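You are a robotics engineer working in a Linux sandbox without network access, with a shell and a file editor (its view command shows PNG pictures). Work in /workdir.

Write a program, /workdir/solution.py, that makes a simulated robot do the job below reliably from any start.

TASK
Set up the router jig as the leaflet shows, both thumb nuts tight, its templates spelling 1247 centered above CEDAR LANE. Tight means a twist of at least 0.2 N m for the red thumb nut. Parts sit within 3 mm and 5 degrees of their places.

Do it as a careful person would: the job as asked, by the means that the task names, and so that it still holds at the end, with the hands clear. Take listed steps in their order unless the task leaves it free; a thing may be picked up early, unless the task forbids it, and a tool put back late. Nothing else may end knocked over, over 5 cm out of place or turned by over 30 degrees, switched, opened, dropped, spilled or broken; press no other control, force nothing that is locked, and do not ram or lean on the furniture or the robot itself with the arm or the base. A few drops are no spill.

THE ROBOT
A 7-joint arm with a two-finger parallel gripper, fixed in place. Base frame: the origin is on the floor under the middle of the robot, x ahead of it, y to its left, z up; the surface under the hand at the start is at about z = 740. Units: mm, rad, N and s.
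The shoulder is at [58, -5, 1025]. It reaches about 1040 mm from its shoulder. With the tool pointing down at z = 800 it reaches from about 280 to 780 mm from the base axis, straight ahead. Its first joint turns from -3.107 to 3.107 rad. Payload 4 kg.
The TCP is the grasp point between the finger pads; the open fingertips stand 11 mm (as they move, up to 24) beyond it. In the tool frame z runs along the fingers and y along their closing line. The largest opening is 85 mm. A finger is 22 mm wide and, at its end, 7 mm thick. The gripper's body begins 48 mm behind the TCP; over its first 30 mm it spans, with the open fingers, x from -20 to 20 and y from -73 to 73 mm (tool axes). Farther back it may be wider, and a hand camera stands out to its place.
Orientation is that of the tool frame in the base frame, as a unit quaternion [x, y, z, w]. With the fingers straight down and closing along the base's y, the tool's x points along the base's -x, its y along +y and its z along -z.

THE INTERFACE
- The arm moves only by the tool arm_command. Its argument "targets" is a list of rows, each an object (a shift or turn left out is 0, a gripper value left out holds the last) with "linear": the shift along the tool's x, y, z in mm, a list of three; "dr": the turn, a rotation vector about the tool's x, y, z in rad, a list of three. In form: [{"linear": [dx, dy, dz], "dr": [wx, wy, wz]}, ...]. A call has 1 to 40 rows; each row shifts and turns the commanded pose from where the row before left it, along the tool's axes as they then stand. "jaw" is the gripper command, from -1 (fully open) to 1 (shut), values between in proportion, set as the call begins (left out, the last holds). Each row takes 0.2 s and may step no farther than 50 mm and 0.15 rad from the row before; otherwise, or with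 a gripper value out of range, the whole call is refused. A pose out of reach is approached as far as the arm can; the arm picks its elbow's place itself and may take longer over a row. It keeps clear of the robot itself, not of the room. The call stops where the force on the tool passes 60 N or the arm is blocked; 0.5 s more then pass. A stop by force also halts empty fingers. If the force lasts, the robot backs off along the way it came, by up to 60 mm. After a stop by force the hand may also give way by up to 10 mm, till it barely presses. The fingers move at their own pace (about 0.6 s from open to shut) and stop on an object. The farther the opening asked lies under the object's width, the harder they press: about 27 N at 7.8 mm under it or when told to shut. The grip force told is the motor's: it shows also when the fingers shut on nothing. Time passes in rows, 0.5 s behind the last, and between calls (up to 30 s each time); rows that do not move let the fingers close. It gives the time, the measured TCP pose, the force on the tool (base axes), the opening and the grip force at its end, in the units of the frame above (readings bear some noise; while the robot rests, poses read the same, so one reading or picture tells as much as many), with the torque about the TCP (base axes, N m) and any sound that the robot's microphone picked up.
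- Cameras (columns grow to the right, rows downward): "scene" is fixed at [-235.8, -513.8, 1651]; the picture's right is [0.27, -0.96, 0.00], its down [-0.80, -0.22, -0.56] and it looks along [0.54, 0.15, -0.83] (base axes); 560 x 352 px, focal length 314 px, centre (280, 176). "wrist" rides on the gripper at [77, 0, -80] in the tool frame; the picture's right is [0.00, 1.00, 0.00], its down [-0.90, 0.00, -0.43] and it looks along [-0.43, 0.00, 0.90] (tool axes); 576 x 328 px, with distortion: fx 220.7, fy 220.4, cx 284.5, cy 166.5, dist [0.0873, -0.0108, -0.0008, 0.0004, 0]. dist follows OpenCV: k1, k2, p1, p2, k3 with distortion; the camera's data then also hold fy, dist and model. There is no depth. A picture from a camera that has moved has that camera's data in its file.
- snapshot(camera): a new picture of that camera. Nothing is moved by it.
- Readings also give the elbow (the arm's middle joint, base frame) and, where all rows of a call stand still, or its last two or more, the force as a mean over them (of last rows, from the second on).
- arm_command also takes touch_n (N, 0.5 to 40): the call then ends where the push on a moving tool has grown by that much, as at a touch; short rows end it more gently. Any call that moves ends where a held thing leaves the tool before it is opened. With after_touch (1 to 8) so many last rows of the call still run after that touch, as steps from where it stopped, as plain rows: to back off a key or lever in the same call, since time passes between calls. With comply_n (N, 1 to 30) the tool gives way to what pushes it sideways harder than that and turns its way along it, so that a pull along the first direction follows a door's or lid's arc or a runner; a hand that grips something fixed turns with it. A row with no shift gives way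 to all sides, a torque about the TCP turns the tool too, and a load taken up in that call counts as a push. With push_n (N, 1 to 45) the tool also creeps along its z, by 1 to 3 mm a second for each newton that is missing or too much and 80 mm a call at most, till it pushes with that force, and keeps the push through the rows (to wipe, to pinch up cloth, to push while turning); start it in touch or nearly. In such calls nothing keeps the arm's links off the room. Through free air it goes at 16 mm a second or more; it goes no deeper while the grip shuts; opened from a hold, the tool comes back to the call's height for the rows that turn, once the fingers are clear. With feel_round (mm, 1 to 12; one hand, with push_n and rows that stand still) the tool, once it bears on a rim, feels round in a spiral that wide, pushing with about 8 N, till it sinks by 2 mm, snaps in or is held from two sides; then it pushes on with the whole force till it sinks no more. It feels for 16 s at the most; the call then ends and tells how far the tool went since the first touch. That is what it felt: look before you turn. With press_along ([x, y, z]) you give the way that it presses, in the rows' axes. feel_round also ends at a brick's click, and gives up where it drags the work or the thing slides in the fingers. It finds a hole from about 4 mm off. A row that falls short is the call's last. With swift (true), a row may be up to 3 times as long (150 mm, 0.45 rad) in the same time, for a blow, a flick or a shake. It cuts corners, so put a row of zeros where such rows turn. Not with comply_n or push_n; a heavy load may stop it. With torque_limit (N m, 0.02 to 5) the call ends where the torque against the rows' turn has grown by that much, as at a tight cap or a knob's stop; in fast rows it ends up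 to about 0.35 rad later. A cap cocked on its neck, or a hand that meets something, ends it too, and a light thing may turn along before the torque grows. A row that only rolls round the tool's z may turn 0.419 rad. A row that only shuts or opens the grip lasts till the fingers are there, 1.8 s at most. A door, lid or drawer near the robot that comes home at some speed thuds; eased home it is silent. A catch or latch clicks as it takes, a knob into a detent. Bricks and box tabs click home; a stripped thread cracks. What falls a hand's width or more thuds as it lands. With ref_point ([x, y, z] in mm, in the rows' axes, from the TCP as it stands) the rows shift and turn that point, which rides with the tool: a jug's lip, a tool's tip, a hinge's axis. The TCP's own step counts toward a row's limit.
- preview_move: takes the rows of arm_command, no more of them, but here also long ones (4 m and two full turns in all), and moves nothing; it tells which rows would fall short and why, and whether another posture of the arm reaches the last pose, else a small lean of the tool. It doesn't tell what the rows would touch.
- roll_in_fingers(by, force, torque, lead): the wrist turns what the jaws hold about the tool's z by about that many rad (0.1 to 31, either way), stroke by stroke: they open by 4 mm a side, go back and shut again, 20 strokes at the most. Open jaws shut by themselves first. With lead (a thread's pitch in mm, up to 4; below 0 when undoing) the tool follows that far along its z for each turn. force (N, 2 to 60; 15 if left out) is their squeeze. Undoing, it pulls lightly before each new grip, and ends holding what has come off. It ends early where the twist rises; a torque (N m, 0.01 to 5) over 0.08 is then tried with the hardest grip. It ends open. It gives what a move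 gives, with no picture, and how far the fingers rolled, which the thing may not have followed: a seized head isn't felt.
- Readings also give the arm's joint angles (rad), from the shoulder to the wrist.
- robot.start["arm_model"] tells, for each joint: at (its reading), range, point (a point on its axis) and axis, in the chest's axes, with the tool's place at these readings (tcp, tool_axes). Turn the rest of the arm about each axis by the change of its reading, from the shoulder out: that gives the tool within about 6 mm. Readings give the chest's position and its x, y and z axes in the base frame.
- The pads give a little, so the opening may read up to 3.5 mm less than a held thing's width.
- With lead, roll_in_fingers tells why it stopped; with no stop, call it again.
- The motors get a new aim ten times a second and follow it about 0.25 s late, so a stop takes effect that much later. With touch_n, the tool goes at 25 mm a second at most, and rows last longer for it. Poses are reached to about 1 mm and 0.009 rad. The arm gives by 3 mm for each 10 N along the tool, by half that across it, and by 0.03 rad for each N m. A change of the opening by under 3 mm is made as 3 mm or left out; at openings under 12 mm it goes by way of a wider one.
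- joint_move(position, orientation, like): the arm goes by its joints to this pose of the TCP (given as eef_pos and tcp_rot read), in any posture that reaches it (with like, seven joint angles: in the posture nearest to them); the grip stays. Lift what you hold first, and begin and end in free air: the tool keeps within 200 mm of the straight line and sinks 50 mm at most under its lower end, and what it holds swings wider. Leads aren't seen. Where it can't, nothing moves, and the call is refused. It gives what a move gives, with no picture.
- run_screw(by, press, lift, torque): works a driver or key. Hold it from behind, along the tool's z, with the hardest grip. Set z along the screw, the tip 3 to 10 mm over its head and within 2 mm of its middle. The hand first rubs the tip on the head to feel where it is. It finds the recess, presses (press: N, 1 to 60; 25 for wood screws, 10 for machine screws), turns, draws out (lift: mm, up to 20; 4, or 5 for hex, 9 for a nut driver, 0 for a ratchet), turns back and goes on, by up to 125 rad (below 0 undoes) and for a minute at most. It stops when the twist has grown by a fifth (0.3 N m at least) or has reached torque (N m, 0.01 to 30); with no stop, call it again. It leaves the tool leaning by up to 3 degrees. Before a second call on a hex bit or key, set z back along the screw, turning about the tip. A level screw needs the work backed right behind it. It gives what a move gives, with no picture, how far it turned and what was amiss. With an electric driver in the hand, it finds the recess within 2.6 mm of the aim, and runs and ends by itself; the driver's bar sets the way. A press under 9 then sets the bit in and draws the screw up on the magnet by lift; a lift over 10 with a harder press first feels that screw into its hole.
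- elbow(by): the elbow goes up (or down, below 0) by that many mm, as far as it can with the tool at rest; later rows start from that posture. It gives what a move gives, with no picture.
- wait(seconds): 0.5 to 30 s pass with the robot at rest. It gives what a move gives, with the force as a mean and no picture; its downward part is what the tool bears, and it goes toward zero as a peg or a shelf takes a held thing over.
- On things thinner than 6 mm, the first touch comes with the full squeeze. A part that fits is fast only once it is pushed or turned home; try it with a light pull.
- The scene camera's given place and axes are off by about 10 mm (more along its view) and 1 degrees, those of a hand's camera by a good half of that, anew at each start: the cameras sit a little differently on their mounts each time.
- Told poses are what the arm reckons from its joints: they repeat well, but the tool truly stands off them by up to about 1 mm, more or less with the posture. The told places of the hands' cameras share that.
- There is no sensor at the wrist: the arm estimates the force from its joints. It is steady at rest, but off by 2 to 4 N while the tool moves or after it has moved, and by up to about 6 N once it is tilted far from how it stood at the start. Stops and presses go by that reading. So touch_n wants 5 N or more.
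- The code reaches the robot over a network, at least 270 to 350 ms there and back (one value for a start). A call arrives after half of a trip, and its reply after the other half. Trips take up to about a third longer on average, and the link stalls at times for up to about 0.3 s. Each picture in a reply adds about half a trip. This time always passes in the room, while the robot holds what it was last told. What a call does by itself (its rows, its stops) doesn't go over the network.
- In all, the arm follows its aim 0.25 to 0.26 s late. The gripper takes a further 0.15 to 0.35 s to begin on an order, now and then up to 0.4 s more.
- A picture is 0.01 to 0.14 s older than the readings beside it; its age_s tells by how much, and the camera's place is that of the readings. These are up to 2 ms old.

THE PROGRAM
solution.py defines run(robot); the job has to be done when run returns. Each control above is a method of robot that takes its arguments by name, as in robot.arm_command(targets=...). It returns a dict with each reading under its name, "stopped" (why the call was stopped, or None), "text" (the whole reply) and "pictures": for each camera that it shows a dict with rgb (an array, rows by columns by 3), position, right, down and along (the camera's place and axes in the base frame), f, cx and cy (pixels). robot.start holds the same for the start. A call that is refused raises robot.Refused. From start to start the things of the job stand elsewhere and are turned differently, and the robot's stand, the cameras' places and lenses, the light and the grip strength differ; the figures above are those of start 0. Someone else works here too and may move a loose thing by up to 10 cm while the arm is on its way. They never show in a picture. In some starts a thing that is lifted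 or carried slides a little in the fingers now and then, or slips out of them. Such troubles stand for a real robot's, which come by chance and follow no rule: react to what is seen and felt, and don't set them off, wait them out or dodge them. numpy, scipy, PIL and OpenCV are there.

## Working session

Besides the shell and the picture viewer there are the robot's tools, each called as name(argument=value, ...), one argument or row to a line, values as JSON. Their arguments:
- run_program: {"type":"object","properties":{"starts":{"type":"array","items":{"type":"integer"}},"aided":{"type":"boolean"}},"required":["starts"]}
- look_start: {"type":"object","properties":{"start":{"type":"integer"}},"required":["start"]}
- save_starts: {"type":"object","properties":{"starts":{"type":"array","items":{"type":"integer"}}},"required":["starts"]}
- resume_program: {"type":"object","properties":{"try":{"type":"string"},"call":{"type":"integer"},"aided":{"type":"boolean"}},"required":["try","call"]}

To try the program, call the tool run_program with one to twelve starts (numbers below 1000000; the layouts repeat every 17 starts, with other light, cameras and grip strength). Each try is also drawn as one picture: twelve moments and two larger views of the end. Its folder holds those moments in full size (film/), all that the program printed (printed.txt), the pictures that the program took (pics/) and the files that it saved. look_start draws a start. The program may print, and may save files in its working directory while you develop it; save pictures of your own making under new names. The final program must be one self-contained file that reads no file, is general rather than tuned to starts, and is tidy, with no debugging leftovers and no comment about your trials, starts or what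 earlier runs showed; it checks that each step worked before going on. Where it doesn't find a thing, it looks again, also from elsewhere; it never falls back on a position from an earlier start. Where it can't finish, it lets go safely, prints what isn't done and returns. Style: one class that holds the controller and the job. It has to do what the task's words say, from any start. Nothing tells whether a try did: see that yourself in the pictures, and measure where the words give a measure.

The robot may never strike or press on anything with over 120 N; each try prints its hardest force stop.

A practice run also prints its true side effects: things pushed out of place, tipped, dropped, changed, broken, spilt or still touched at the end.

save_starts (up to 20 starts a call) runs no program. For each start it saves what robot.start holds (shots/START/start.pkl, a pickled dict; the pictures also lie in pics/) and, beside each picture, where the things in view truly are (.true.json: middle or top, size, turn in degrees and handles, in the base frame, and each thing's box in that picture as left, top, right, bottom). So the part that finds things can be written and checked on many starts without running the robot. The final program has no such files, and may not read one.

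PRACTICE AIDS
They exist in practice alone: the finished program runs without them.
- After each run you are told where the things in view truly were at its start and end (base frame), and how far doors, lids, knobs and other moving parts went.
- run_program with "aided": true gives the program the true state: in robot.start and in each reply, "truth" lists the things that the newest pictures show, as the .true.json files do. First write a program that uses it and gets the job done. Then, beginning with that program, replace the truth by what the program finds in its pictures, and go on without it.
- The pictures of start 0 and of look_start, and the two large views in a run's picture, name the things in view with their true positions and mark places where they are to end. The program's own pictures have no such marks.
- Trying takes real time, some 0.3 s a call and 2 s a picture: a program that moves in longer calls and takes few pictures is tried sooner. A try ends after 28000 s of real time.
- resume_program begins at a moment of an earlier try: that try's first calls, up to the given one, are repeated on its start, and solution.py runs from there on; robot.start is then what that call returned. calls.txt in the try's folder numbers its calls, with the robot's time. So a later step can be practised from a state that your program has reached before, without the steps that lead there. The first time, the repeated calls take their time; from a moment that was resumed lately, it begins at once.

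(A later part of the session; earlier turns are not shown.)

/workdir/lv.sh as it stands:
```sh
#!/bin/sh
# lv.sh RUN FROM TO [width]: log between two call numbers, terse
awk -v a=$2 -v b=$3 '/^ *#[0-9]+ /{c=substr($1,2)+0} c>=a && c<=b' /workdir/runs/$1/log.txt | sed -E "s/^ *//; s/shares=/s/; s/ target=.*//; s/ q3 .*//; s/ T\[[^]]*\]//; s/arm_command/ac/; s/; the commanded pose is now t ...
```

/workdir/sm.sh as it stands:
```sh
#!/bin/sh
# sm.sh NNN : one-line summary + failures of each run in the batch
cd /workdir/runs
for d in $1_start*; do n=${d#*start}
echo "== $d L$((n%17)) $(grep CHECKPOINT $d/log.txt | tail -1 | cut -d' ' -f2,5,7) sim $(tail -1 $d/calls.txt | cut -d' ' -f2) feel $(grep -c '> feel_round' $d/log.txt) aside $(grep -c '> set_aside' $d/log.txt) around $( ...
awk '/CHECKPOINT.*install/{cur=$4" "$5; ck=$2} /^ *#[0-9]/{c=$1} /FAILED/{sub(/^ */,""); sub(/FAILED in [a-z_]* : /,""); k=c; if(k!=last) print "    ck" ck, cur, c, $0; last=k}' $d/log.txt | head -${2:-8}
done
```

run_program(
  starts=[410,411,412,413,414,415,416,417,418,419,420,421],
)

```text
start 410: the program ran to its end; ended at 1969 s after 768 calls; force stops 0; side effects: none; picture: runs/033_start410/film.png
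truly, at the start (base frame, mm): router jig bed middle [397.0, -428.0, 775.0], turned -135.0 degrees; narrow pin rail middle [365.0, -125.0, 763.0], turned 44.0 degrees; wide pin rail middle [273.0, -281.0, 764.0], turned -138.0 degrees; narrow pin rail middle [307.0, -319.0, 764.0], turned -138.0 degrees; clamp bar middle [692.0, -221.0, 753.0], turned 135.0 degrees; clamp bar middle [159.0, -782.0, 753.0], turned -162.0 degrees; number one template middle [582.0, -111.0, 753.0], turned -135.0 degrees; number two template middle [108.0, -562.0, 753.0], turned -131.0 degrees; number four template middle [482.0, -96.0, 753.0], turned -135.0 degrees; number seven template middle [77.0, -687.0, 753.0], turned 60.0 degrees; letter c template middle [7.0, -554.0, 753.0], turned -131.0 degrees; letter e template middle [594.0, 20.0, 752.0], turned -90.0 degrees; letter d template middle [142.0, -631.0, 753.0], turned 129.0 degrees; letter a template middle [598.0, -212.0, 753.0], turned -135.0 degrees; letter r template middle [46.0, -509.0, 753.0], turned -131.0 degrees; letter l template middle [524.0, -53.0, 753.0], turned -135.0 degrees
truly, at the end (base frame, mm): router jig bed middle [397.0, -428.0, 775.0], turned -135.0 degrees; narrow pin rail middle [355.0, -385.0, 787.0], turned 45.0 degrees; wide pin rail middle [397.0, -428.0, 787.0], turned -135.0 degrees; narrow pin rail middle [440.0, -470.0, 787.0], turned -135.0 degrees; clamp bar middle [543.0, -283.0, 794.0], turned 45.0 degrees; clamp bar middle [253.0, -573.0, 794.0], turned -135.0 degrees; number one template middle [462.0, -416.0, 794.0], turned -135.0 degrees; number two template middle [437.0, -442.0, 794.0], turned -135.0 degrees; number four template middle [411.0, -468.0, 794.0], turned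 -135.0 degrees; number seven template middle [386.0, -493.0, 794.0], turned -135.0 degrees; letter c template middle [485.0, -285.0, 794.0], turned -136.0 degrees; letter e template middle [459.0, -311.0, 794.0], turned -135.0 degrees; letter d template middle [433.0, -337.0, 794.0], turned -135.0 degrees; letter a template middle [306.0, -464.0, 794.0], turned -135.0 degrees; letter r template middle [382.0, -388.0, 794.0], turned -135.0 degrees; letter l template middle [331.0, -438.0, 794.0], turned -135.0 degrees
The jig is set up: 1247 above CEDAR LANE, both nuts tight.

start 411: the program ran to its end; ended at 1786 s after 647 calls; force stops 0; side effects: none; picture: runs/033_start411/film.png
truly, at the start (base frame, mm): router jig bed middle [397.0, -357.0, 775.0], turned -135.0 degrees; narrow pin rail middle [214.0, -197.0, 764.0], turned -132.0 degrees; wide pin rail middle [252.0, -231.0, 764.0], turned -132.0 degrees; narrow pin rail middle [290.0, -265.0, 764.0], turned -132.0 degrees; clamp bar middle [692.0, -151.0, 753.0], turned 135.0 degrees; clamp bar middle [204.0, -688.0, 752.0], turned 115.0 degrees; number one template middle [582.0, -40.0, 753.0], turned -135.0 degrees; number two template middle [122.0, -500.0, 753.0], turned -135.0 degrees; number four template middle [482.0, -25.0, 753.0], turned -135.0 degrees; number seven template middle [-9.0, -567.0, 753.0], turned -31.0 degrees; letter c template middle [22.0, -484.0, 753.0], turned -135.0 degrees; letter e template middle [589.0, 71.0, 753.0], turned -55.0 degrees; letter d template middle [163.0, -600.0, 753.0], turned 41.0 degrees; letter a template middle [591.0, -149.0, 753.0], turned -67.0 degrees; letter r template middle [64.0, -442.0, 753.0], turned -135.0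 degrees; letter l template middle [489.0, 55.0, 752.0], turned 49.0 degrees
truly, at the end (base frame, mm): router jig bed middle [397.0, -357.0, 775.0], turned -135.0 degrees; narrow pin rail middle [355.0, -316.0, 787.0], turned -135.0 degrees; wide pin rail middle [397.0, -357.0, 787.0], turned -135.0 degrees; narrow pin rail middle [439.0, -400.0, 787.0], turned -135.0 degrees; clamp bar middle [542.0, -213.0, 794.0], turned 45.0 degrees; clamp bar middle [252.0, -503.0, 794.0], turned -135.0 degrees; number one template middle [463.0, -347.0, 794.0], turned -135.0 degrees; number two template middle [437.0, -372.0, 794.0], turned -135.0 degrees; number four template middle [412.0, -398.0, 794.0], turned -135.0 degrees; number seven template middle [386.0, -423.0, 794.0], turned -135.0 degrees; letter c template middle [485.0, -216.0, 794.0], turned -135.0 degrees; letter e template middle [460.0, -242.0, 794.0], turned -135.0 degrees; letter d template middle [434.0, -267.0, 794.0], turned -135.0 degrees; letter a template middle [408.0, -292.0, 794.0], turned -135.0 degrees; letter r template middle [383.0, -318.0, 794.0], turned -135.0 degrees; letter l template middle [332.0, -369.0, 794.0], turned -135.0 degrees
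The jig is set up: 1247 above CEDAR LANE, both nuts tight.

start 412: the program ran to its end; ended at 1930 s after 689 calls; force stops 0; side effects: none; picture: runs/033_start412/film.png
truly, at the start (base frame, mm): router jig bed middle [483.0, 78.0, 775.0], turned -90.0 degrees; narrow pin rail middle [258.0, 64.0, 764.0], turned -91.0 degrees; wide pin rail middle [309.0, 64.0, 764.0], turned -91.0 degrees; narrow pin rail middle [360.0, 63.0, 764.0], turned -91.0 degrees; clamp bar middle [550.0, 499.0, 753.0], turned 172.0 degrees; clamp bar middle [546.0, -277.0, 753.0], turned -180.0 degrees; number one template middle [390.0, 433.0, 753.0], turned -90.0 degrees; number two template middle [358.0, -208.0, 753.0], turned 171.0 degrees; number four template middle [308.0, 373.0, 753.0], turned -90.0 degrees; number seven template middle [390.0, -337.0, 753.0], turned -90.0 degrees; letter c template middle [287.0, -258.0, 753.0], turned -116.0 degrees; letter e template middle [260.0, 490.0, 753.0], turned -75.0 degrees; letter d template middle [471.0, -286.0, 753.0], turned -74.0 degrees; letter a template middle [520.0, 342.0, 753.0], turned -100.0 degrees; letter r template middle [462.0, -210.0, 753.0], turned 33.0 degrees; letter l template middle [308.0, 433.0, 753.0], turned -90.0 degrees
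truly, at the end (base frame, mm): router jig bed middle [483.0, 78.0, 775.0], turned -90.0 degrees; narrow pin rail middle [423.0, 79.0, 787.0], turned -90.0 degrees; wide pin rail middle [482.0, 78.0, 787.0], turned -90.0 degrees; narrow pin rail middle [543.0, 78.0, 787.0], turned -90.0 degrees; clamp bar middle [484.0, -127.0, 794.0], turned 90.0 degrees; clamp bar middle [483.0, 283.0, 794.0], turned -90.0 degrees; number one template middle [521.0, 132.0, 794.0], turned -90.0 degrees; number two template middle [521.0, 96.0, 794.0], turned -90.0 degrees; number four template middle [521.0, 60.0, 794.0], turned -90.0 degrees; number seven template middle [521.0, 24.0, 794.0], turned -90.0 degrees; letter c template middle [445.0, 240.0, 794.0], turned -90.0 degrees; letter e template middle [444.0, 204.0, 794.0], turned -90.0 degrees; letter d template middle [445.0, 168.0, 794.0], turned -90.0 degrees; letter a template middle [444.0, -12.0, 794.0], turned -90.0 degrees; letter r template middle [444.0, 96.0, 794.0], turned -90.0 degrees; letter l template middle [444.0, 24.0, 794.0], turned -90.0 degrees
The jig is set up: 1247 above CEDAR LANE, both nuts tight.

start 413: the program ran to its end; ended at 1906 s after 692 calls; force stops 0; side effects: none; picture: runs/033_start413/film.png
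truly, at the start (base frame, mm): router jig bed middle [361.0, -393.0, 775.0], turned -135.0 degrees; narrow pin rail middle [194.0, -239.0, 764.0], turned -134.0 degrees; wide pin rail middle [231.0, -275.0, 764.0], turned -134.0 degrees; narrow pin rail middle [268.0, -311.0, 764.0], turned -134.0 degrees; clamp bar middle [657.0, -186.0, 753.0], turned 135.0 degrees; clamp bar middle [132.0, -753.0, 753.0], turned 44.0 degrees; number one template middle [547.0, -76.0, 753.0], turned -135.0 degrees; number two template middle [189.0, -653.0, 753.0], turned 7.0 degrees; number four template middle [446.0, -60.0, 753.0], turned -135.0 degrees; number seven template middle [27.0, -672.0, 753.0], turned -28.0 degrees; letter c template middle [-14.0, -520.0, 753.0], turned -135.0 degrees; letter e template middle [530.0, 43.0, 753.0], turned 93.0 degrees; letter d template middle [146.0, -594.0, 753.0], turned -135.0 degrees; letter a template middle [552.0, -174.0, 753.0], turned -74.0 degrees; letter r template middle [29.0, -477.0, 753.0], turned -135.0 degrees; letter l template middle [468.0, 0.0, 753.0], turned 42.0 degrees
truly, at the end (base frame, mm): router jig bed middle [362.0, -392.0, 775.0], turned -135.0 degrees; narrow pin rail middle [319.0, -350.0, 787.0], turned -135.0 degrees; wide pin rail middle [362.0, -392.0, 787.0], turned -135.0 degrees; narrow pin rail middle [404.0, -434.0, 787.0], turned -135.0 degrees; clamp bar middle [507.0, -247.0, 794.0], turned 45.0 degrees; clamp bar middle [217.0, -537.0, 794.0], turned 45.0 degrees; number one template middle [428.0, -381.0, 794.0], turned -135.0 degrees; number two template middle [402.0, -407.0, 794.0], turned -135.0 degrees; number four template middle [376.0, -432.0, 794.0], turned -135.0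 degrees; number seven template middle [351.0, -457.0, 794.0], turned -135.0 degrees; letter c template middle [450.0, -250.0, 794.0], turned -135.0 degrees; letter e template middle [423.0, -276.0, 794.0], turned -135.0 degrees; letter d template middle [398.0, -302.0, 794.0], turned -135.0 degrees; letter a template middle [271.0, -429.0, 794.0], turned -135.0 degrees; letter r template middle [347.0, -353.0, 794.0], turned -135.0 degrees; letter l template middle [297.0, -404.0, 794.0], turned -133.0 degrees
The jig is set up: 1247 above CEDAR LANE, both nuts tight.

start 414: the program ran to its end; ended at 1888 s after 706 calls; force stops 0; side effects: none; picture: runs/033_start414/film.png
truly, at the start (base frame, mm): router jig bed middle [413.0, -365.0, 775.0], turned -135.0 degrees; narrow pin rail middle [213.0, -198.0, 764.0], turned -136.0 degrees; wide pin rail middle [248.0, -234.0, 764.0], turned -136.0 degrees; narrow pin rail middle [284.0, -271.0, 764.0], turned -136.0 degrees; clamp bar middle [755.0, -112.0, 753.0], turned -74.0 degrees; clamp bar middle [190.0, -653.0, 753.0], turned 135.0 degrees; number one template middle [582.0, -40.0, 753.0], turned -135.0 degrees; number two template middle [122.0, -500.0, 753.0], turned -135.0 degrees; number four template middle [432.0, -32.0, 751.0], turned 40.0 degrees; number seven template middle [0.0, -561.0, 753.0], turned -126.0 degrees; letter c template middle [22.0, -484.0, 753.0], turned -135.0 degrees; letter e template middle [561.0, 107.0, 753.0], turned 131.0 degrees; letter d template middle [50.0, -620.0, 753.0], turned 148.0 degrees; letter a template middle [598.0, -141.0, 753.0], turned -135.0 degrees; letter r template middle [64.0, -442.0, 753.0], turned -135.0 degrees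; letter l template middle [482.0, 18.0, 753.0], turned 175.0 degrees
truly, at the end (base frame, mm): router jig bed middle [413.0, -365.0, 775.0], turned -135.0 degrees; narrow pin rail middle [370.0, -323.0, 787.0], turned -135.0 degrees; wide pin rail middle [412.0, -365.0, 787.0], turned -135.0 degrees; narrow pin rail middle [455.0, -407.0, 787.0], turned -135.0 degrees; clamp bar middle [557.0, -219.0, 794.0], turned -135.0 degrees; clamp bar middle [268.0, -511.0, 794.0], turned -135.0 degrees; number one template middle [478.0, -354.0, 794.0], turned -135.0 degrees; number two template middle [453.0, -379.0, 794.0], turned -134.0 degrees; number four template middle [427.0, -405.0, 794.0], turned -136.0 degrees; number seven template middle [402.0, -430.0, 794.0], turned -135.0 degrees; letter c template middle [500.0, -223.0, 794.0], turned -135.0 degrees; letter e template middle [474.0, -249.0, 794.0], turned -134.0 degrees; letter d template middle [449.0, -274.0, 794.0], turned -135.0 degrees; letter a template middle [322.0, -402.0, 794.0], turned -135.0 degrees; letter r template middle [398.0, -325.0, 794.0], turned -135.0 degrees; letter l template middle [347.0, -377.0, 794.0], turned -135.0 degrees
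The jig is set up: 1247 above CEDAR LANE, both nuts tight.

start 415: the program ran to its end; ended at 1761 s after 680 calls; force stops 0; side effects: none; picture: runs/033_start415/film.png
truly, at the start (base frame, mm): router jig bed middle [397.0, -428.0, 775.0], turned -135.0 degrees; narrow pin rail middle [235.0, -247.0, 764.0], turned -137.0 degrees; wide pin rail middle [269.0, -285.0, 764.0], turned -137.0 degrees; narrow pin rail middle [304.0, -323.0, 764.0], turned -137.0 degrees; clamp bar middle [731.0, -240.0, 752.0], turned -172.0 degrees; clamp bar middle [194.0, -713.0, 753.0], turned 139.0 degrees; number one template middle [592.0, -87.0, 753.0], turned -90.0 degrees; number two template middle [116.0, -565.0, 753.0], turned -131.0 degrees; number four template middle [482.0, -96.0, 753.0], turned -135.0 degrees; number seven template middle [40.0, -686.0, 753.0], turned 139.0 degrees; letter c template middle [15.0, -556.0, 753.0], turned -131.0 degrees; letter e template middle [612.0, 4.0, 751.0], turned 170.0 degrees; letter d template middle [179.0, -620.0, 753.0], turned -131.0 degrees; letter a template middle [598.0, -212.0, 753.0], turned -135.0 degrees; letter r template middle [55.0, -511.0, 753.0], turned -131.0 degrees; letter l template middle [524.0, -53.0, 753.0], turned -135.0 degrees
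truly, at the end (base frame, mm): router jig bed middle [397.0, -428.0, 775.0], turned -135.0 degrees; narrow pin rail middle [355.0, -386.0, 787.0], turned -135.0 degrees; wide pin rail middle [396.0, -428.0, 787.0], turned -135.0 degrees; narrow pin rail middle [440.0, -470.0, 787.0], turned -135.0 degrees; clamp bar middle [542.0, -283.0, 794.0], turned -135.0 degrees; clamp bar middle [252.0, -573.0, 794.0], turned -135.0 degrees; number one template middle [462.0, -417.0, 794.0], turned -135.0 degrees; number two template middle [437.0, -442.0, 794.0], turned -135.0 degrees; number four template middle [411.0, -468.0, 794.0], turned -135.0 degrees; number seven template middle [386.0, -493.0, 794.0], turned -135.0 degrees; letter c template middle [484.0, -287.0, 794.0], turned -135.0 degrees; letter e template middle [459.0, -312.0, 794.0], turned -135.0 degrees; letter d template middle [433.0, -337.0, 794.0], turned -135.0 degrees; letter a template middle [306.0, -464.0, 794.0], turned -135.0 degrees; letter r template middle [382.0, -388.0, 794.0], turned -135.0 degrees; letter l template middle [332.0, -439.0, 794.0], turned -135.0 degrees
The jig is set up: 1247 above CEDAR LANE, both nuts tight.

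start 416: the program ran to its end; ended at 2605 s after 856 calls; force stops 0; side effects: none; picture: runs/033_start416/film.png
truly, at the start (base frame, mm): router jig bed middle [432.0, -322.0, 775.0], turned -135.0 degrees; narrow pin rail middle [259.0, -172.0, 764.0], turned -136.0 degrees; wide pin rail middle [295.0, -209.0, 764.0], turned -136.0 degrees; narrow pin rail middle [330.0, -246.0, 764.0], turned -136.0 degrees; clamp bar middle [785.0, -89.0, 753.0], turned -55.0 degrees; clamp bar middle [240.0, -632.0, 753.0], turned 136.0 degrees; number one template middle [617.0, -5.0, 753.0], turned -135.0 degrees; number two template middle [170.0, -480.0, 753.0], turned -134.0 degrees; number four template middle [501.0, 14.0, 753.0], turned 123.0 degrees; number seven template middle [86.0, -566.0, 753.0], turned -134.0 degrees; letter c template middle [69.0, -466.0, 753.0], turned -134.0 degrees; letter e template middle [590.0, 166.0, 750.0], turned -158.0 degrees; letter d template middle [214.0, -581.0, 753.0], turned -59.0 degrees; letter a template middle [634.0, -106.0, 753.0], turned -135.0 degrees; letter r template middle [72.0, -386.0, 751.0], turned -37.0 degrees; letter l template middle [574.0, 79.0, 753.0], turned -170.0 degrees
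truly, at the end (base frame, mm): router jig bed middle [433.0, -322.0, 775.0], turned -135.0 degrees; narrow pin rail middle [391.0, -280.0, 787.0], turned -135.0 degrees; wide pin rail middle [432.0, -322.0, 787.0], turned 45.0 degrees; narrow pin rail middle [475.0, -364.0, 787.0], turned -135.0 degrees; clamp bar middle [288.0, -467.0, 794.0], turned 45.0 degrees; clamp bar middle [578.0, -178.0, 794.0], turned -135.0 degrees; number one template middle [498.0, -311.0, 794.0], turned -135.0 degrees; number two template middle [472.0, -336.0, 794.0], turned -133.0 degrees; number four template middle [447.0, -362.0, 794.0], turned -135.0 degrees; number seven template middle [421.0, -387.0, 794.0], turned -135.0 degrees; letter c template middle [519.0, -181.0, 794.0], turned -135.0 degrees; letter e template middle [494.0, -207.0, 794.0], turned -136.0 degrees; letter d template middle [469.0, -232.0, 794.0], turned -135.0 degrees; letter a template middle [342.0, -359.0, 794.0], turned -135.0 degrees; letter r template middle [419.0, -283.0, 794.0], turned -136.0 degrees; letter l template middle [367.0, -334.0, 794.0], turned -135.0 degrees
The jig is set up: 1247 above CEDAR LANE, both nuts tight.

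start 417: the program ran to its end; ended at 1802 s after 697 calls; force stops 0; side effects: none; picture: runs/033_start417/film.png
truly, at the start (base frame, mm): router jig bed middle [326.0, -428.0, 775.0], turned -135.0 degrees; narrow pin rail middle [140.0, -270.0, 764.0], turned -134.0 degrees; wide pin rail middle [177.0, -305.0, 764.0], turned -134.0 degrees; narrow pin rail middle [214.0, -340.0, 764.0], turned -134.0 degrees; clamp bar middle [621.0, -221.0, 753.0], turned 135.0 degrees; clamp bar middle [174.0, -720.0, 752.0], turned 95.0 degrees; number one template middle [511.0, -111.0, 753.0], turned -135.0 degrees; number two template middle [51.0, -571.0, 753.0], turned -135.0 degrees; number four template middle [411.0, -96.0, 753.0], turned -135.0 degrees; number seven template middle [-33.0, -655.0, 753.0], turned -135.0 degrees; letter c template middle [-49.0, -555.0, 753.0], turned -135.0 degrees; letter e template middle [496.0, -11.0, 753.0], turned -135.0 degrees; letter d template middle [72.0, -788.0, 753.0], turned 41.0 degrees; letter a template middle [527.0, -212.0, 753.0], turned -135.0 degrees; letter r template middle [-31.0, -497.0, 753.0], turned 37.0 degrees; letter l template middle [417.0, -10.0, 751.0], turned -116.0 degrees
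truly, at the end (base frame, mm): router jig bed middle [326.0, -428.0, 775.0], turned -135.0 degrees; narrow pin rail middle [284.0, -385.0, 787.0], turned -135.0 degrees; wide pin rail middle [327.0, -428.0, 787.0], turned -135.0 degrees; narrow pin rail middle [368.0, -471.0, 787.0], turned -135.0 degrees; clamp bar middle [471.0, -283.0, 794.0], turned 45.0 degrees; clamp bar middle [181.0, -573.0, 794.0], turned -135.0 degrees; number one template middle [391.0, -417.0, 794.0], turned -135.0 degrees; number two template middle [366.0, -442.0, 794.0], turned -135.0 degrees; number four template middle [340.0, -467.0, 794.0], turned -135.0 degrees; number seven template middle [315.0, -493.0, 794.0], turned -135.0 degrees; letter c template middle [414.0, -286.0, 794.0], turned -135.0 degrees; letter e template middle [388.0, -312.0, 794.0], turned -135.0 degrees; letter d template middle [363.0, -337.0, 794.0], turned -135.0 degrees; letter a template middle [235.0, -464.0, 794.0], turned -135.0 degrees; letter r template middle [312.0, -388.0, 794.0], turned -135.0 degrees; letter l template middle [261.0, -439.0, 794.0], turned -136.0 degrees
The jig is set up: 1247 above CEDAR LANE, both nuts tight.

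start 418: the program ran to its end; ended at 1935 s after 727 calls; force stops 0; side effects: none; picture: runs/033_start418/film.png
truly, at the start (base frame, mm): router jig bed middle [432.0, -393.0, 775.0], turned -135.0 degrees; narrow pin rail middle [279.0, -218.0, 764.0], turned -137.0 degrees; wide pin rail middle [314.0, -256.0, 764.0], turned -137.0 degrees; narrow pin rail middle [348.0, -293.0, 764.0], turned -137.0 degrees; clamp bar middle [774.0, -191.0, 752.0], turned -100.0 degrees; clamp bar middle [260.0, -693.0, 753.0], turned 156.0 degrees; number one template middle [617.0, -76.0, 753.0], turned -135.0 degrees; number two template middle [174.0, -539.0, 753.0], turned 126.0 degrees; number four template middle [473.0, -23.0, 750.0], turned 160.0 degrees; number seven template middle [73.0, -620.0, 753.0], turned -135.0 degrees; letter c template middle [57.0, -520.0, 753.0], turned -135.0 degrees; letter e template middle [613.0, 73.0, 751.0], turned 124.0 degrees; letter d template middle [216.0, -594.0, 753.0], turned -135.0 degrees; letter a template middle [634.0, -177.0, 753.0], turned -135.0 degrees; letter r template middle [100.0, -477.0, 753.0], turned -135.0 degrees; letter l template middle [559.0, -18.0, 753.0], turned -135.0 degrees
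truly, at the end (base frame, mm): router jig bed middle [429.0, -395.0, 775.0], turned -135.0 degrees; narrow pin rail middle [387.0, -354.0, 787.0], turned -135.0 degrees; wide pin rail middle [430.0, -395.0, 787.0], turned -135.0 degrees; narrow pin rail middle [472.0, -437.0, 787.0], turned -135.0 degrees; clamp bar middle [574.0, -249.0, 794.0], turned -135.0 degrees; clamp bar middle [285.0, -541.0, 794.0], turned -135.0 degrees; number one template middle [494.0, -384.0, 794.0], turned -135.0 degrees; number two template middle [469.0, -410.0, 794.0], turned -135.0 degrees; number four template middle [444.0, -435.0, 794.0], turned -135.0 degrees; number seven template middle [419.0, -460.0, 794.0], turned -135.0 degrees; letter c template middle [517.0, -254.0, 794.0], turned -135.0 degrees; letter e template middle [491.0, -279.0, 794.0], turned -135.0 degrees; letter d template middle [466.0, -305.0, 794.0], turned -135.0 degrees; letter a template middle [339.0, -432.0, 794.0], turned -135.0 degrees; letter r template middle [415.0, -355.0, 794.0], turned -135.0 degrees; letter l template middle [364.0, -406.0, 794.0], turned -135.0 degrees
The jig is set up: 1247 above CEDAR LANE, both nuts tight.

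start 419: the program ran to its end; ended at 2091 s after 776 calls; force stops 0; side effects: none; picture: runs/033_start419/film.png
truly, at the start (base frame, mm): router jig bed middle [483.0, 78.0, 775.0], turned -90.0 degrees; narrow pin rail middle [248.0, 78.0, 764.0], turned -90.0 degrees; wide pin rail middle [299.0, 78.0, 764.0], turned -90.0 degrees; narrow pin rail middle [350.0, 78.0, 764.0], turned -90.0 degrees; clamp bar middle [578.0, 414.0, 751.0], turned -7.0 degrees; clamp bar middle [554.0, -282.0, 753.0], turned -179.0 degrees; number one template middle [390.0, 433.0, 753.0], turned -90.0 degrees; number two template middle [352.0, -218.0, 753.0], turned 167.0 degrees; number four template middle [281.0, 369.0, 753.0], turned 55.0 degrees; number seven template middle [398.0, -344.0, 753.0], turned -89.0 degrees; letter c template middle [316.0, -285.0, 753.0], turned -89.0 degrees; letter e template middle [274.0, 527.0, 753.0], turned -163.0 degrees; letter d template middle [480.0, -223.0, 753.0], turned -89.0 degrees; letter a template middle [518.0, 523.0, 753.0], turned 177.0 degrees; letter r template middle [285.0, -222.0, 753.0], turned 176.0 degrees; letter l template middle [308.0, 433.0, 753.0], turned -90.0 degrees
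truly, at the end (base frame, mm): router jig bed middle [483.0, 78.0, 775.0], turned -90.0 degrees; narrow pin rail middle [423.0, 79.0, 787.0], turned -90.0 degrees; wide pin rail middle [483.0, 78.0, 787.0], turned -90.0 degrees; narrow pin rail middle [542.0, 79.0, 787.0], turned -90.0 degrees; clamp bar middle [483.0, -127.0, 794.0], turned -90.0 degrees; clamp bar middle [484.0, 284.0, 794.0], turned -90.0 degrees; number one template middle [521.0, 132.0, 794.0], turned -90.0 degrees; number two template middle [521.0, 96.0, 794.0], turned -90.0 degrees; number four template middle [521.0, 60.0, 794.0], turned -90.0 degrees; number seven template middle [521.0, 24.0, 794.0], turned -90.0 degrees; letter c template middle [445.0, 240.0, 794.0], turned -90.0 degrees; letter e template middle [444.0, 205.0, 794.0], turned -90.0 degrees; letter d template middle [444.0, 168.0, 794.0], turned -90.0 degrees; letter a template middle [444.0, 132.0, 794.0], turned -90.0 degrees; letter r template middle [444.0, 96.0, 794.0], turned -90.0 degrees; letter l template middle [444.0, 24.0, 794.0], turned -90.0 degrees
The jig is set up: 1247 above CEDAR LANE, both nuts tight.

start 420: the program ran to its end; ended at 1822 s after 650 calls; force stops 0; side effects: none; picture: runs/033_start420/film.png
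truly, at the start (base frame, mm): router jig bed middle [483.0, -22.0, 775.0], turned -90.0 degrees; narrow pin rail middle [258.0, -36.0, 764.0], turned -90.0 degrees; wide pin rail middle [308.0, -36.0, 764.0], turned -90.0 degrees; narrow pin rail middle [360.0, -36.0, 764.0], turned -90.0 degrees; clamp bar middle [560.0, 357.0, 753.0], turned -159.0 degrees; clamp bar middle [546.0, -377.0, 753.0], turned -180.0 degrees; number one template middle [390.0, 333.0, 753.0], turned -90.0 degrees; number two template middle [390.0, -317.0, 753.0], turned -90.0 degrees; number four template middle [304.0, 249.0, 753.0], turned -144.0 degrees; number seven template middle [390.0, -437.0, 753.0], turned -90.0 degrees; letter c template middle [308.0, -377.0, 753.0], turned -90.0 degrees; letter e template middle [308.0, 393.0, 753.0], turned -90.0 degrees; letter d template middle [473.0, -317.0, 753.0], turned -90.0 degrees; letter a template middle [473.0, 273.0, 753.0], turned -90.0 degrees; letter r template middle [291.0, -322.0, 753.0], turned 111.0 degrees; letter l template middle [308.0, 333.0, 753.0], turned -90.0 degrees
truly, at the end (base frame, mm): router jig bed middle [483.0, -22.0, 775.0], turned -90.0 degrees; narrow pin rail middle [423.0, -22.0, 787.0], turned -90.0 degrees; wide pin rail middle [483.0, -23.0, 787.0], turned -90.0 degrees; narrow pin rail middle [543.0, -22.0, 787.0], turned -90.0 degrees; clamp bar middle [483.0, 183.0, 794.0], turned 90.0 degrees; clamp bar middle [484.0, -227.0, 794.0], turned -90.0 degrees; number one template middle [521.0, 32.0, 794.0], turned -90.0 degrees; number two template middle [521.0, -4.0, 794.0], turned -90.0 degrees; number four template middle [521.0, -40.0, 794.0], turned -90.0 degrees; number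 seven template middle [521.0, -76.0, 794.0], turned -90.0 degrees; letter c template middle [444.0, 140.0, 794.0], turned -90.0 degrees; letter e template middle [444.0, 104.0, 794.0], turned -90.0 degrees; letter d template middle [444.0, 68.0, 794.0], turned -90.0 degrees; letter a template middle [444.0, -112.0, 794.0], turned -90.0 degrees; letter r template middle [444.0, -4.0, 794.0], turned -90.0 degrees; letter l template middle [444.0, -76.0, 794.0], turned -90.0 degrees
The jig is set up: 1247 above CEDAR LANE, both nuts tight.

start 421: the program ran to its end; ended at 1783 s after 682 calls; force stops 0; side effects: none; picture: runs/033_start421/film.png
truly, at the start (base frame, mm): router jig bed middle [432.0, -322.0, 775.0], turned -135.0 degrees; narrow pin rail middle [261.0, -168.0, 764.0], turned -133.0 degrees; wide pin rail middle [298.0, -203.0, 764.0], turned -133.0 degrees; narrow pin rail middle [335.0, -238.0, 764.0], turned -133.0 degrees; clamp bar middle [799.0, -35.0, 752.0], turned 109.0 degrees; clamp bar middle [226.0, -617.0, 753.0], turned 135.0 degrees; number one template middle [617.0, -5.0, 753.0], turned -135.0 degrees; number two template middle [158.0, -465.0, 753.0], turned -135.0 degrees; number four template middle [499.0, 0.0, 753.0], turned -83.0 degrees; number seven template middle [78.0, -558.0, 753.0], turned 101.0 degrees; letter c template middle [98.0, -431.0, 753.0], turned -54.0 degrees; letter e template middle [602.0, 95.0, 753.0], turned -135.0 degrees; letter d template middle [179.0, -554.0, 753.0], turned 141.0 degrees; letter a template middle [652.0, -151.0, 753.0], turned -60.0 degrees; letter r template middle [64.0, -362.0, 750.0], turned -25.0 degrees; letter l template middle [559.0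, 53.0, 753.0], turned -135.0 degrees
truly, at the end (base frame, mm): router jig bed middle [432.0, -322.0, 775.0], turned -135.0 degrees; narrow pin rail middle [390.0, -280.0, 787.0], turned -135.0 degrees; wide pin rail middle [433.0, -322.0, 787.0], turned -135.0 degrees; narrow pin rail middle [475.0, -365.0, 787.0], turned -135.0 degrees; clamp bar middle [577.0, -177.0, 794.0], turned -135.0 degrees; clamp bar middle [287.0, -468.0, 794.0], turned -135.0 degrees; number one template middle [498.0, -311.0, 794.0], turned -135.0 degrees; number two template middle [472.0, -337.0, 794.0], turned -135.0 degrees; number four template middle [447.0, -362.0, 794.0], turned -135.0 degrees; number seven template middle [421.0, -387.0, 794.0], turned -135.0 degrees; letter c template middle [520.0, -180.0, 794.0], turned -135.0 degrees; letter e template middle [494.0, -206.0, 794.0], turned -135.0 degrees; letter d template middle [469.0, -231.0, 794.0], turned -135.0 degrees; letter a template middle [443.0, -257.0, 794.0], turned -135.0 degrees; letter r template middle [418.0, -282.0, 794.0], turned -135.0 degrees; letter l template middle [367.0, -333.0, 794.0], turned -135.0 degrees
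The jig is set up: 1247 above CEDAR LANE, both nuts tight.
```

```bash
cd /workdir; ./sm.sh 033 8 | cut -c1-125 | sed 's/: The jig is set.*//; s/The jig is.*//'; ls runs/033_start416 | grep -v ck_
```

```text
== 033_start410 L2 759 rail>, rail>, sim 1968.6 feel 3 aside 1 around 3
    ck169 [<clamp bar>] #181 a move was stopped: stopped in row 6: the held thing left the tool; the commanded pose is now th
    ck169 [<clamp bar>] #201 a move was stopped: stopped in row 1: the held thing left the tool; the commanded pose is now th
    ck284 [<thumb nut>] #293 it is not seen under the hand
    ck284 [<thumb nut>] #306 it is no longer where it was
    ck497 [<letter E>] #526 it is not seen in the fingers
== 033_start411 L3 638 rail>, rail>, sim 1785.4 feel 2 aside 0 around 0
== 033_start412 L4 680 rail>, rail>, sim 1929.8 feel 1 aside 0 around 2
    ck143 [<clamp bar>] #150 it is not seen under the hand
    ck143 [<clamp bar>] #169 it is no longer where it was
    ck202 [<clamp bar>] #216 a move was stopped: stopped in row 6: the held thing left the tool; the commanded pose is now th
== 033_start413 L5 683 rail>, rail>, sim 1906.0 feel 4 aside 0 around 1
    ck272 [<thumb nut>] #279 it is not seen under the hand
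    ck272 [<thumb nut>] #293 it is no longer where it was
== 033_start414 L6 697 rail>, rail>, sim 1888.0 feel 0 aside 2 around 1
    ck338 [<digit 2>] #345 it is not seen under the hand
    ck338 [<digit 2>] #364 it is no longer where it was
== 033_start415 L7 671 rail>, rail>, sim 1760.6 feel 1 aside 1 around 1
    ck428 [<letter E>] #445 it is not seen in the fingers
    ck428 [<letter E>] #462 it is not seen under the hand
    ck428 [<letter E>] #479 it is no longer where it was
== 033_start416 L8 847 rail>, rail>, sim 2604.6 feel 9 aside 1 around 4
    ck40 [<wide rail>] #56 a move was stopped: stopped in row 6: the held thing left the tool; the commanded pose is now the 
    ck40 [<wide rail>] #81 a move was stopped: stopped in row 9: the held thing left the tool; the commanded pose is now the 
    ck40 [<wide rail>] #129 it is not seen under the hand
    ck40 [<wide rail>] #147 it is no longer where it was
    ck247 [<clamp bar>] #260 a move was stopped: the held thing left the tool; the commanded pose is now the measured one
== 033_start417 L9 688 rail>, rail>, sim 1801.5 feel 0 aside 0 around 1
    ck283 [<digit 1>] #292 it is not seen under the hand
    ck283 [<digit 1>] #311 it is no longer where it was
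== 033_start418 L10 718 rail>, rail>, sim 1935.3 feel 5 aside 0 around 1
    ck288 [<thumb nut>] #349 a move was stopped: stopped in row 3: the held thing left the tool; the commanded pose is now th
== 033_start419 L11 767 rail>, rail>, sim 2090.5 feel 3 aside 0 around 3
    ck134 [<clamp bar>] #143 it is not seen under the hand
    ck134 [<clamp bar>] #164 it is no longer where it was
    ck134 [<clamp bar>] #180 a move was stopped: stopped in row 1: the held thing left the tool; the commanded pose is now th
    ck554 [<letter D>] #566 a move was stopped: stopped in row 4: the held thing left the tool; the commanded pose is now the
== 033_start420 L12 641 rail>, rail>, sim 1821.6 feel 2 aside 0 around 0
== 033_start421 L13 673 rail>, rail>, sim 1782.4 feel 0 aside 2 around 2
    ck69 [<narrow rail>] #82 a move was stopped: stopped in row 10: the held thing left the tool; the commanded pose is now t
    ck69 [<narrow rail>] #102 a move was stopped: stopped in row 12: the held thing left the tool; the commanded pose is now 
calls.txt
film
film.png
log.txt
pics
printed.txt
rec.pkl
solution.py
```

```bash
cd /workdir && F='grep -v -E ^<.fit|^TEXT|^FAILED.in.(ins|pick|line|trav)'; ./lv.sh 033_start410 174 202 135 | $F | cut -c1-120; echo;  ./lv.sh 033_start421 75 103 135 | $F | cut -c1-120; echo; ./lv.sh 033_start416 50 57 135 | $F | cut -c1-120
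```

```text
#174 408s ac[1]  -> [98.5, -746.9, 851.1] F[0.1, 1.0, -0.9] w84.8
#175 410s ac[5] {jaw: 0.25} -> [154.4, -771.0, 816.1] F[0.8, 0.0, 0.5] w32.0
#177 412s ac[2] {touch_n: 12.0} -> [156.1, -774.3, 792.5] F[0.6, 0.7, 0.7] w32.0
#178 414s ac[6] {touch_n: 6.0} -> [156.4, -779.2, 776.6] F[1.0, 0.7, 0.0] w32.0
#179 416s ac[1] {jaw: 1.0} -> [156.2, -779.2, 776.7] F[0.7, 0.9, 0.4] w24.1
#180 417s ac[4]  -> [156.5, -778.7, 792.4] F[-0.2, -0.2, -1.7] w24.1
#181 419s ac[14]  -> [163.0, -763.5, 853.1] F[0.1, -1.3, -0.6] w0.0
> recover []
> look_around [<clamp bar (164.29 -767.21 835.38 y108.98 t0.06)>]
#182 421s ac[5] {jaw: -1.0} -> [121.0, -694.6, 1004.9] F[-1.1, -0.5, -0.4] w85.1
#184 423s ac[3]  -> [192.5, -718.8, 1005.6] F[0.6, -0.4, -0.3] w85.1
#186 436s joint_move  -> [175.9, -556.5, 869.6] F[-0.2, -0.1, 0.0] w85.1
#188 438s ac[3]  -> [261.3, -527.6, 869.8] F[-0.2, -0.2, -1.3] w85.1
< find  <clamp bar (83.93 -800.27 752.23 y93.40 t0.00)> 
#190 442s joint_move  -> [124.9, -754.1, 838.8] F[0.5, -0.2, 0.3] w85.1
#192 444s ac[3]  -> [78.0, -689.0, 839.6] F[0.7, 1.6, 1.4] w85.1
< locate   (483.55 43.10 -23.77 yaw -132.66 pitch -3.18 roll -0.02)
< plan  <hold=(11.41 -0.00 17.80 y180.00 t151.35) opening=32 depth=8.50 cost=4.99
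#194 447s ac[1]  -> [77.9, -689.2, 850.4] F[0.2, 0.0, -0.2] w85.1
#195 449s ac[7] {jaw: 0.25} -> [84.4, -774.2, 810.8] F[0.4, -0.2, -0.2] w31.7
#197 451s ac[2] {touch_n: 12.0} -> [84.7, -783.6, 788.8] F[-0.3, 0.9, -0.1] w31.7
#198 453s ac[6] {touch_n: 6.0} -> [84.0, -790.1, 774.4] F[-0.1, -0.4, 0.7] w31.7
#199 454s ac[1] {jaw: 1.0} -> [83.9, -790.0, 774.4] F[0.0, -0.5, 0.8] w24.1
#200 456s ac[4]  -> [84.2, -789.9, 790.4] F[-0.7, -0.9, -0.1] w24.1
#201 457s ac[6]  -> [84.0, -790.2, 794.8] F[-1.3, -0.4, 1.0] w0.0
> recover []
> look_around [<clamp bar (84.40 -800.89 775.75 y92.30 t3.67)>]
#202 458s ac[3]  -> [84.1, -789.3, 852.3] F[0.3, 0.5, 0.2] w0.0

#75 228s joint_move  -> [335.0, -238.1, 852.3] F[1.3, -0.9, 1.3] w85.1
#76 229s ac[4] {jaw: 0.48} -> [335.2, -238.1, 821.4] F[-0.2, -0.2, 2.6] w22.3
#78 232s ac[2] {touch_n: 12.0} -> [335.3, -238.6, 798.0] F[0.1, 0.1, 1.0] w22.3
#79 234s ac[6] {touch_n: 6.0} -> [335.0, -238.5, 782.0] F[1.1, -1.9, 0.8] w22.3
#80 235s ac[1] {jaw: 1.0} -> [334.9, -238.5, 782.1] F[0.8, -2.2, 1.3] w14.0
#81 236s ac[4]  -> [335.2, -238.2, 797.3] F[0.9, 0.6, -1.4] w14.0
#82 239s ac[13]  -> [450.8, -343.4, 851.5] F[-0.1, -0.5, 0.5] w0.0
> recover []
> look_around [<narrow rail (450.81 -343.21 835.41 y45.39 t0.47)>]
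#83 244s joint_move  -> [330.6, -393.9, 994.3] F[1.7, 1.4, -0.1] w0.0
#84 246s ac[1] {jaw: -1.0} -> [330.6, -394.0, 994.4] F[1.7, 1.5, -0.1] w85.1
#86 249s joint_move  -> [485.2, -237.0, 993.9] F[-0.4, -0.4, 1.5] w85.1
#88 260s ac[5]  -> [509.5, -259.1, 848.5] F[0.3, 0.3, 1.5] w85.1
#90 263s joint_move  -> [353.8, -414.3, 848.3] F[1.4, 1.3, -0.1] w85.1
< find  <narrow rail (407.34 -302.91 789.39 y44.93 t0.00)> 
#92 266s ac[3]  -> [286.8, -352.3, 848.8] F[1.3, -0.4, 1.3] w85.1
#94 269s joint_move  -> [442.3, -197.6, 848.5] F[-0.6, 0.3, 1.3] w85.1
< locate   (4.19 -31.02 11.30 yaw 179.95 pitch -0.01 roll -0.00)
< plan  <hold=(0.00 4.00 23.70 y-90.00 t180.00) opening=50.00 depth=8.50 cost=8.46> 
#96 273s ac[4] {jaw: -0.18} -> [404.6, -299.9, 853.3] F[0.3, -0.4, 1.4] w50.0
#98 275s ac[2] {touch_n: 12.0} -> [403.5, -299.9, 830.0] F[0.9, 0.5, 2.3] w50.0
#99 277s ac[6] {touch_n: 6.0} -> [404.8, -300.5, 813.6] F[1.3, 1.2, 1.9] w50.0
#100 279s ac[1] {jaw: 1.0} -> [404.8, -300.4, 813.6] F[-0.3, 1.1, 1.4] w40.3
#101 281s ac[4]  -> [404.9, -301.0, 828.6] F[0.7, -0.6, -1.4] w40.3
> recover []
> set_aside []
#102 284s ac[12]  -> [295.1, -201.4, 810.6] F[1.0, 0.5, 1.7] w29.5
FAILED in set_aside : a move was stopped: stopped in row 12: the held thing left the tool
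FAILED in recover : a move was stopped: stopped in row 12: the held thing left the tool
> recover []
> look_around [<narrow rail (297.45 -203.55 786.43 y46.82 t0.09)>]
#103 285s ac[2]  -> [295.0, -201.2, 849.3] F[2.0, 0.4, 1.1] w0.0

#50 176s ac[4] {jaw: -0.2} -> [295.9, -209.1, 820.8] F[0.3, 1.0, 0.6] w51.2
#52 178s ac[2] {touch_n: 12.0} -> [295.2, -209.4, 797.9] F[-0.3, 0.0, 0.0] w51.2
#53 180s ac[6] {touch_n: 6.0} -> [294.8, -209.7, 780.5] F[-0.3, 1.0, 0.6] w51.2
#54 182s ac[1] {jaw: 1.0} -> [295.0, -209.8, 780.8] F[-0.3, 1.1, 0.8] w42.8
#55 183s ac[4]  -> [295.8, -209.5, 795.0] F[-0.5, 0.4, -6.1] w42.8
#56 185s ac[12]  -> [323.2, -232.5, 849.2] F[-0.8, 0.4, -0.1] w21.1
> recover []
> look_around [<wide rail (323.43 -232.19 835.42 y-135.95 t0.40)>]
#57 192s joint_move  -> [215.3, -273.6, 1001.4] F[1.2, -0.1, -0.6] w0.0
```

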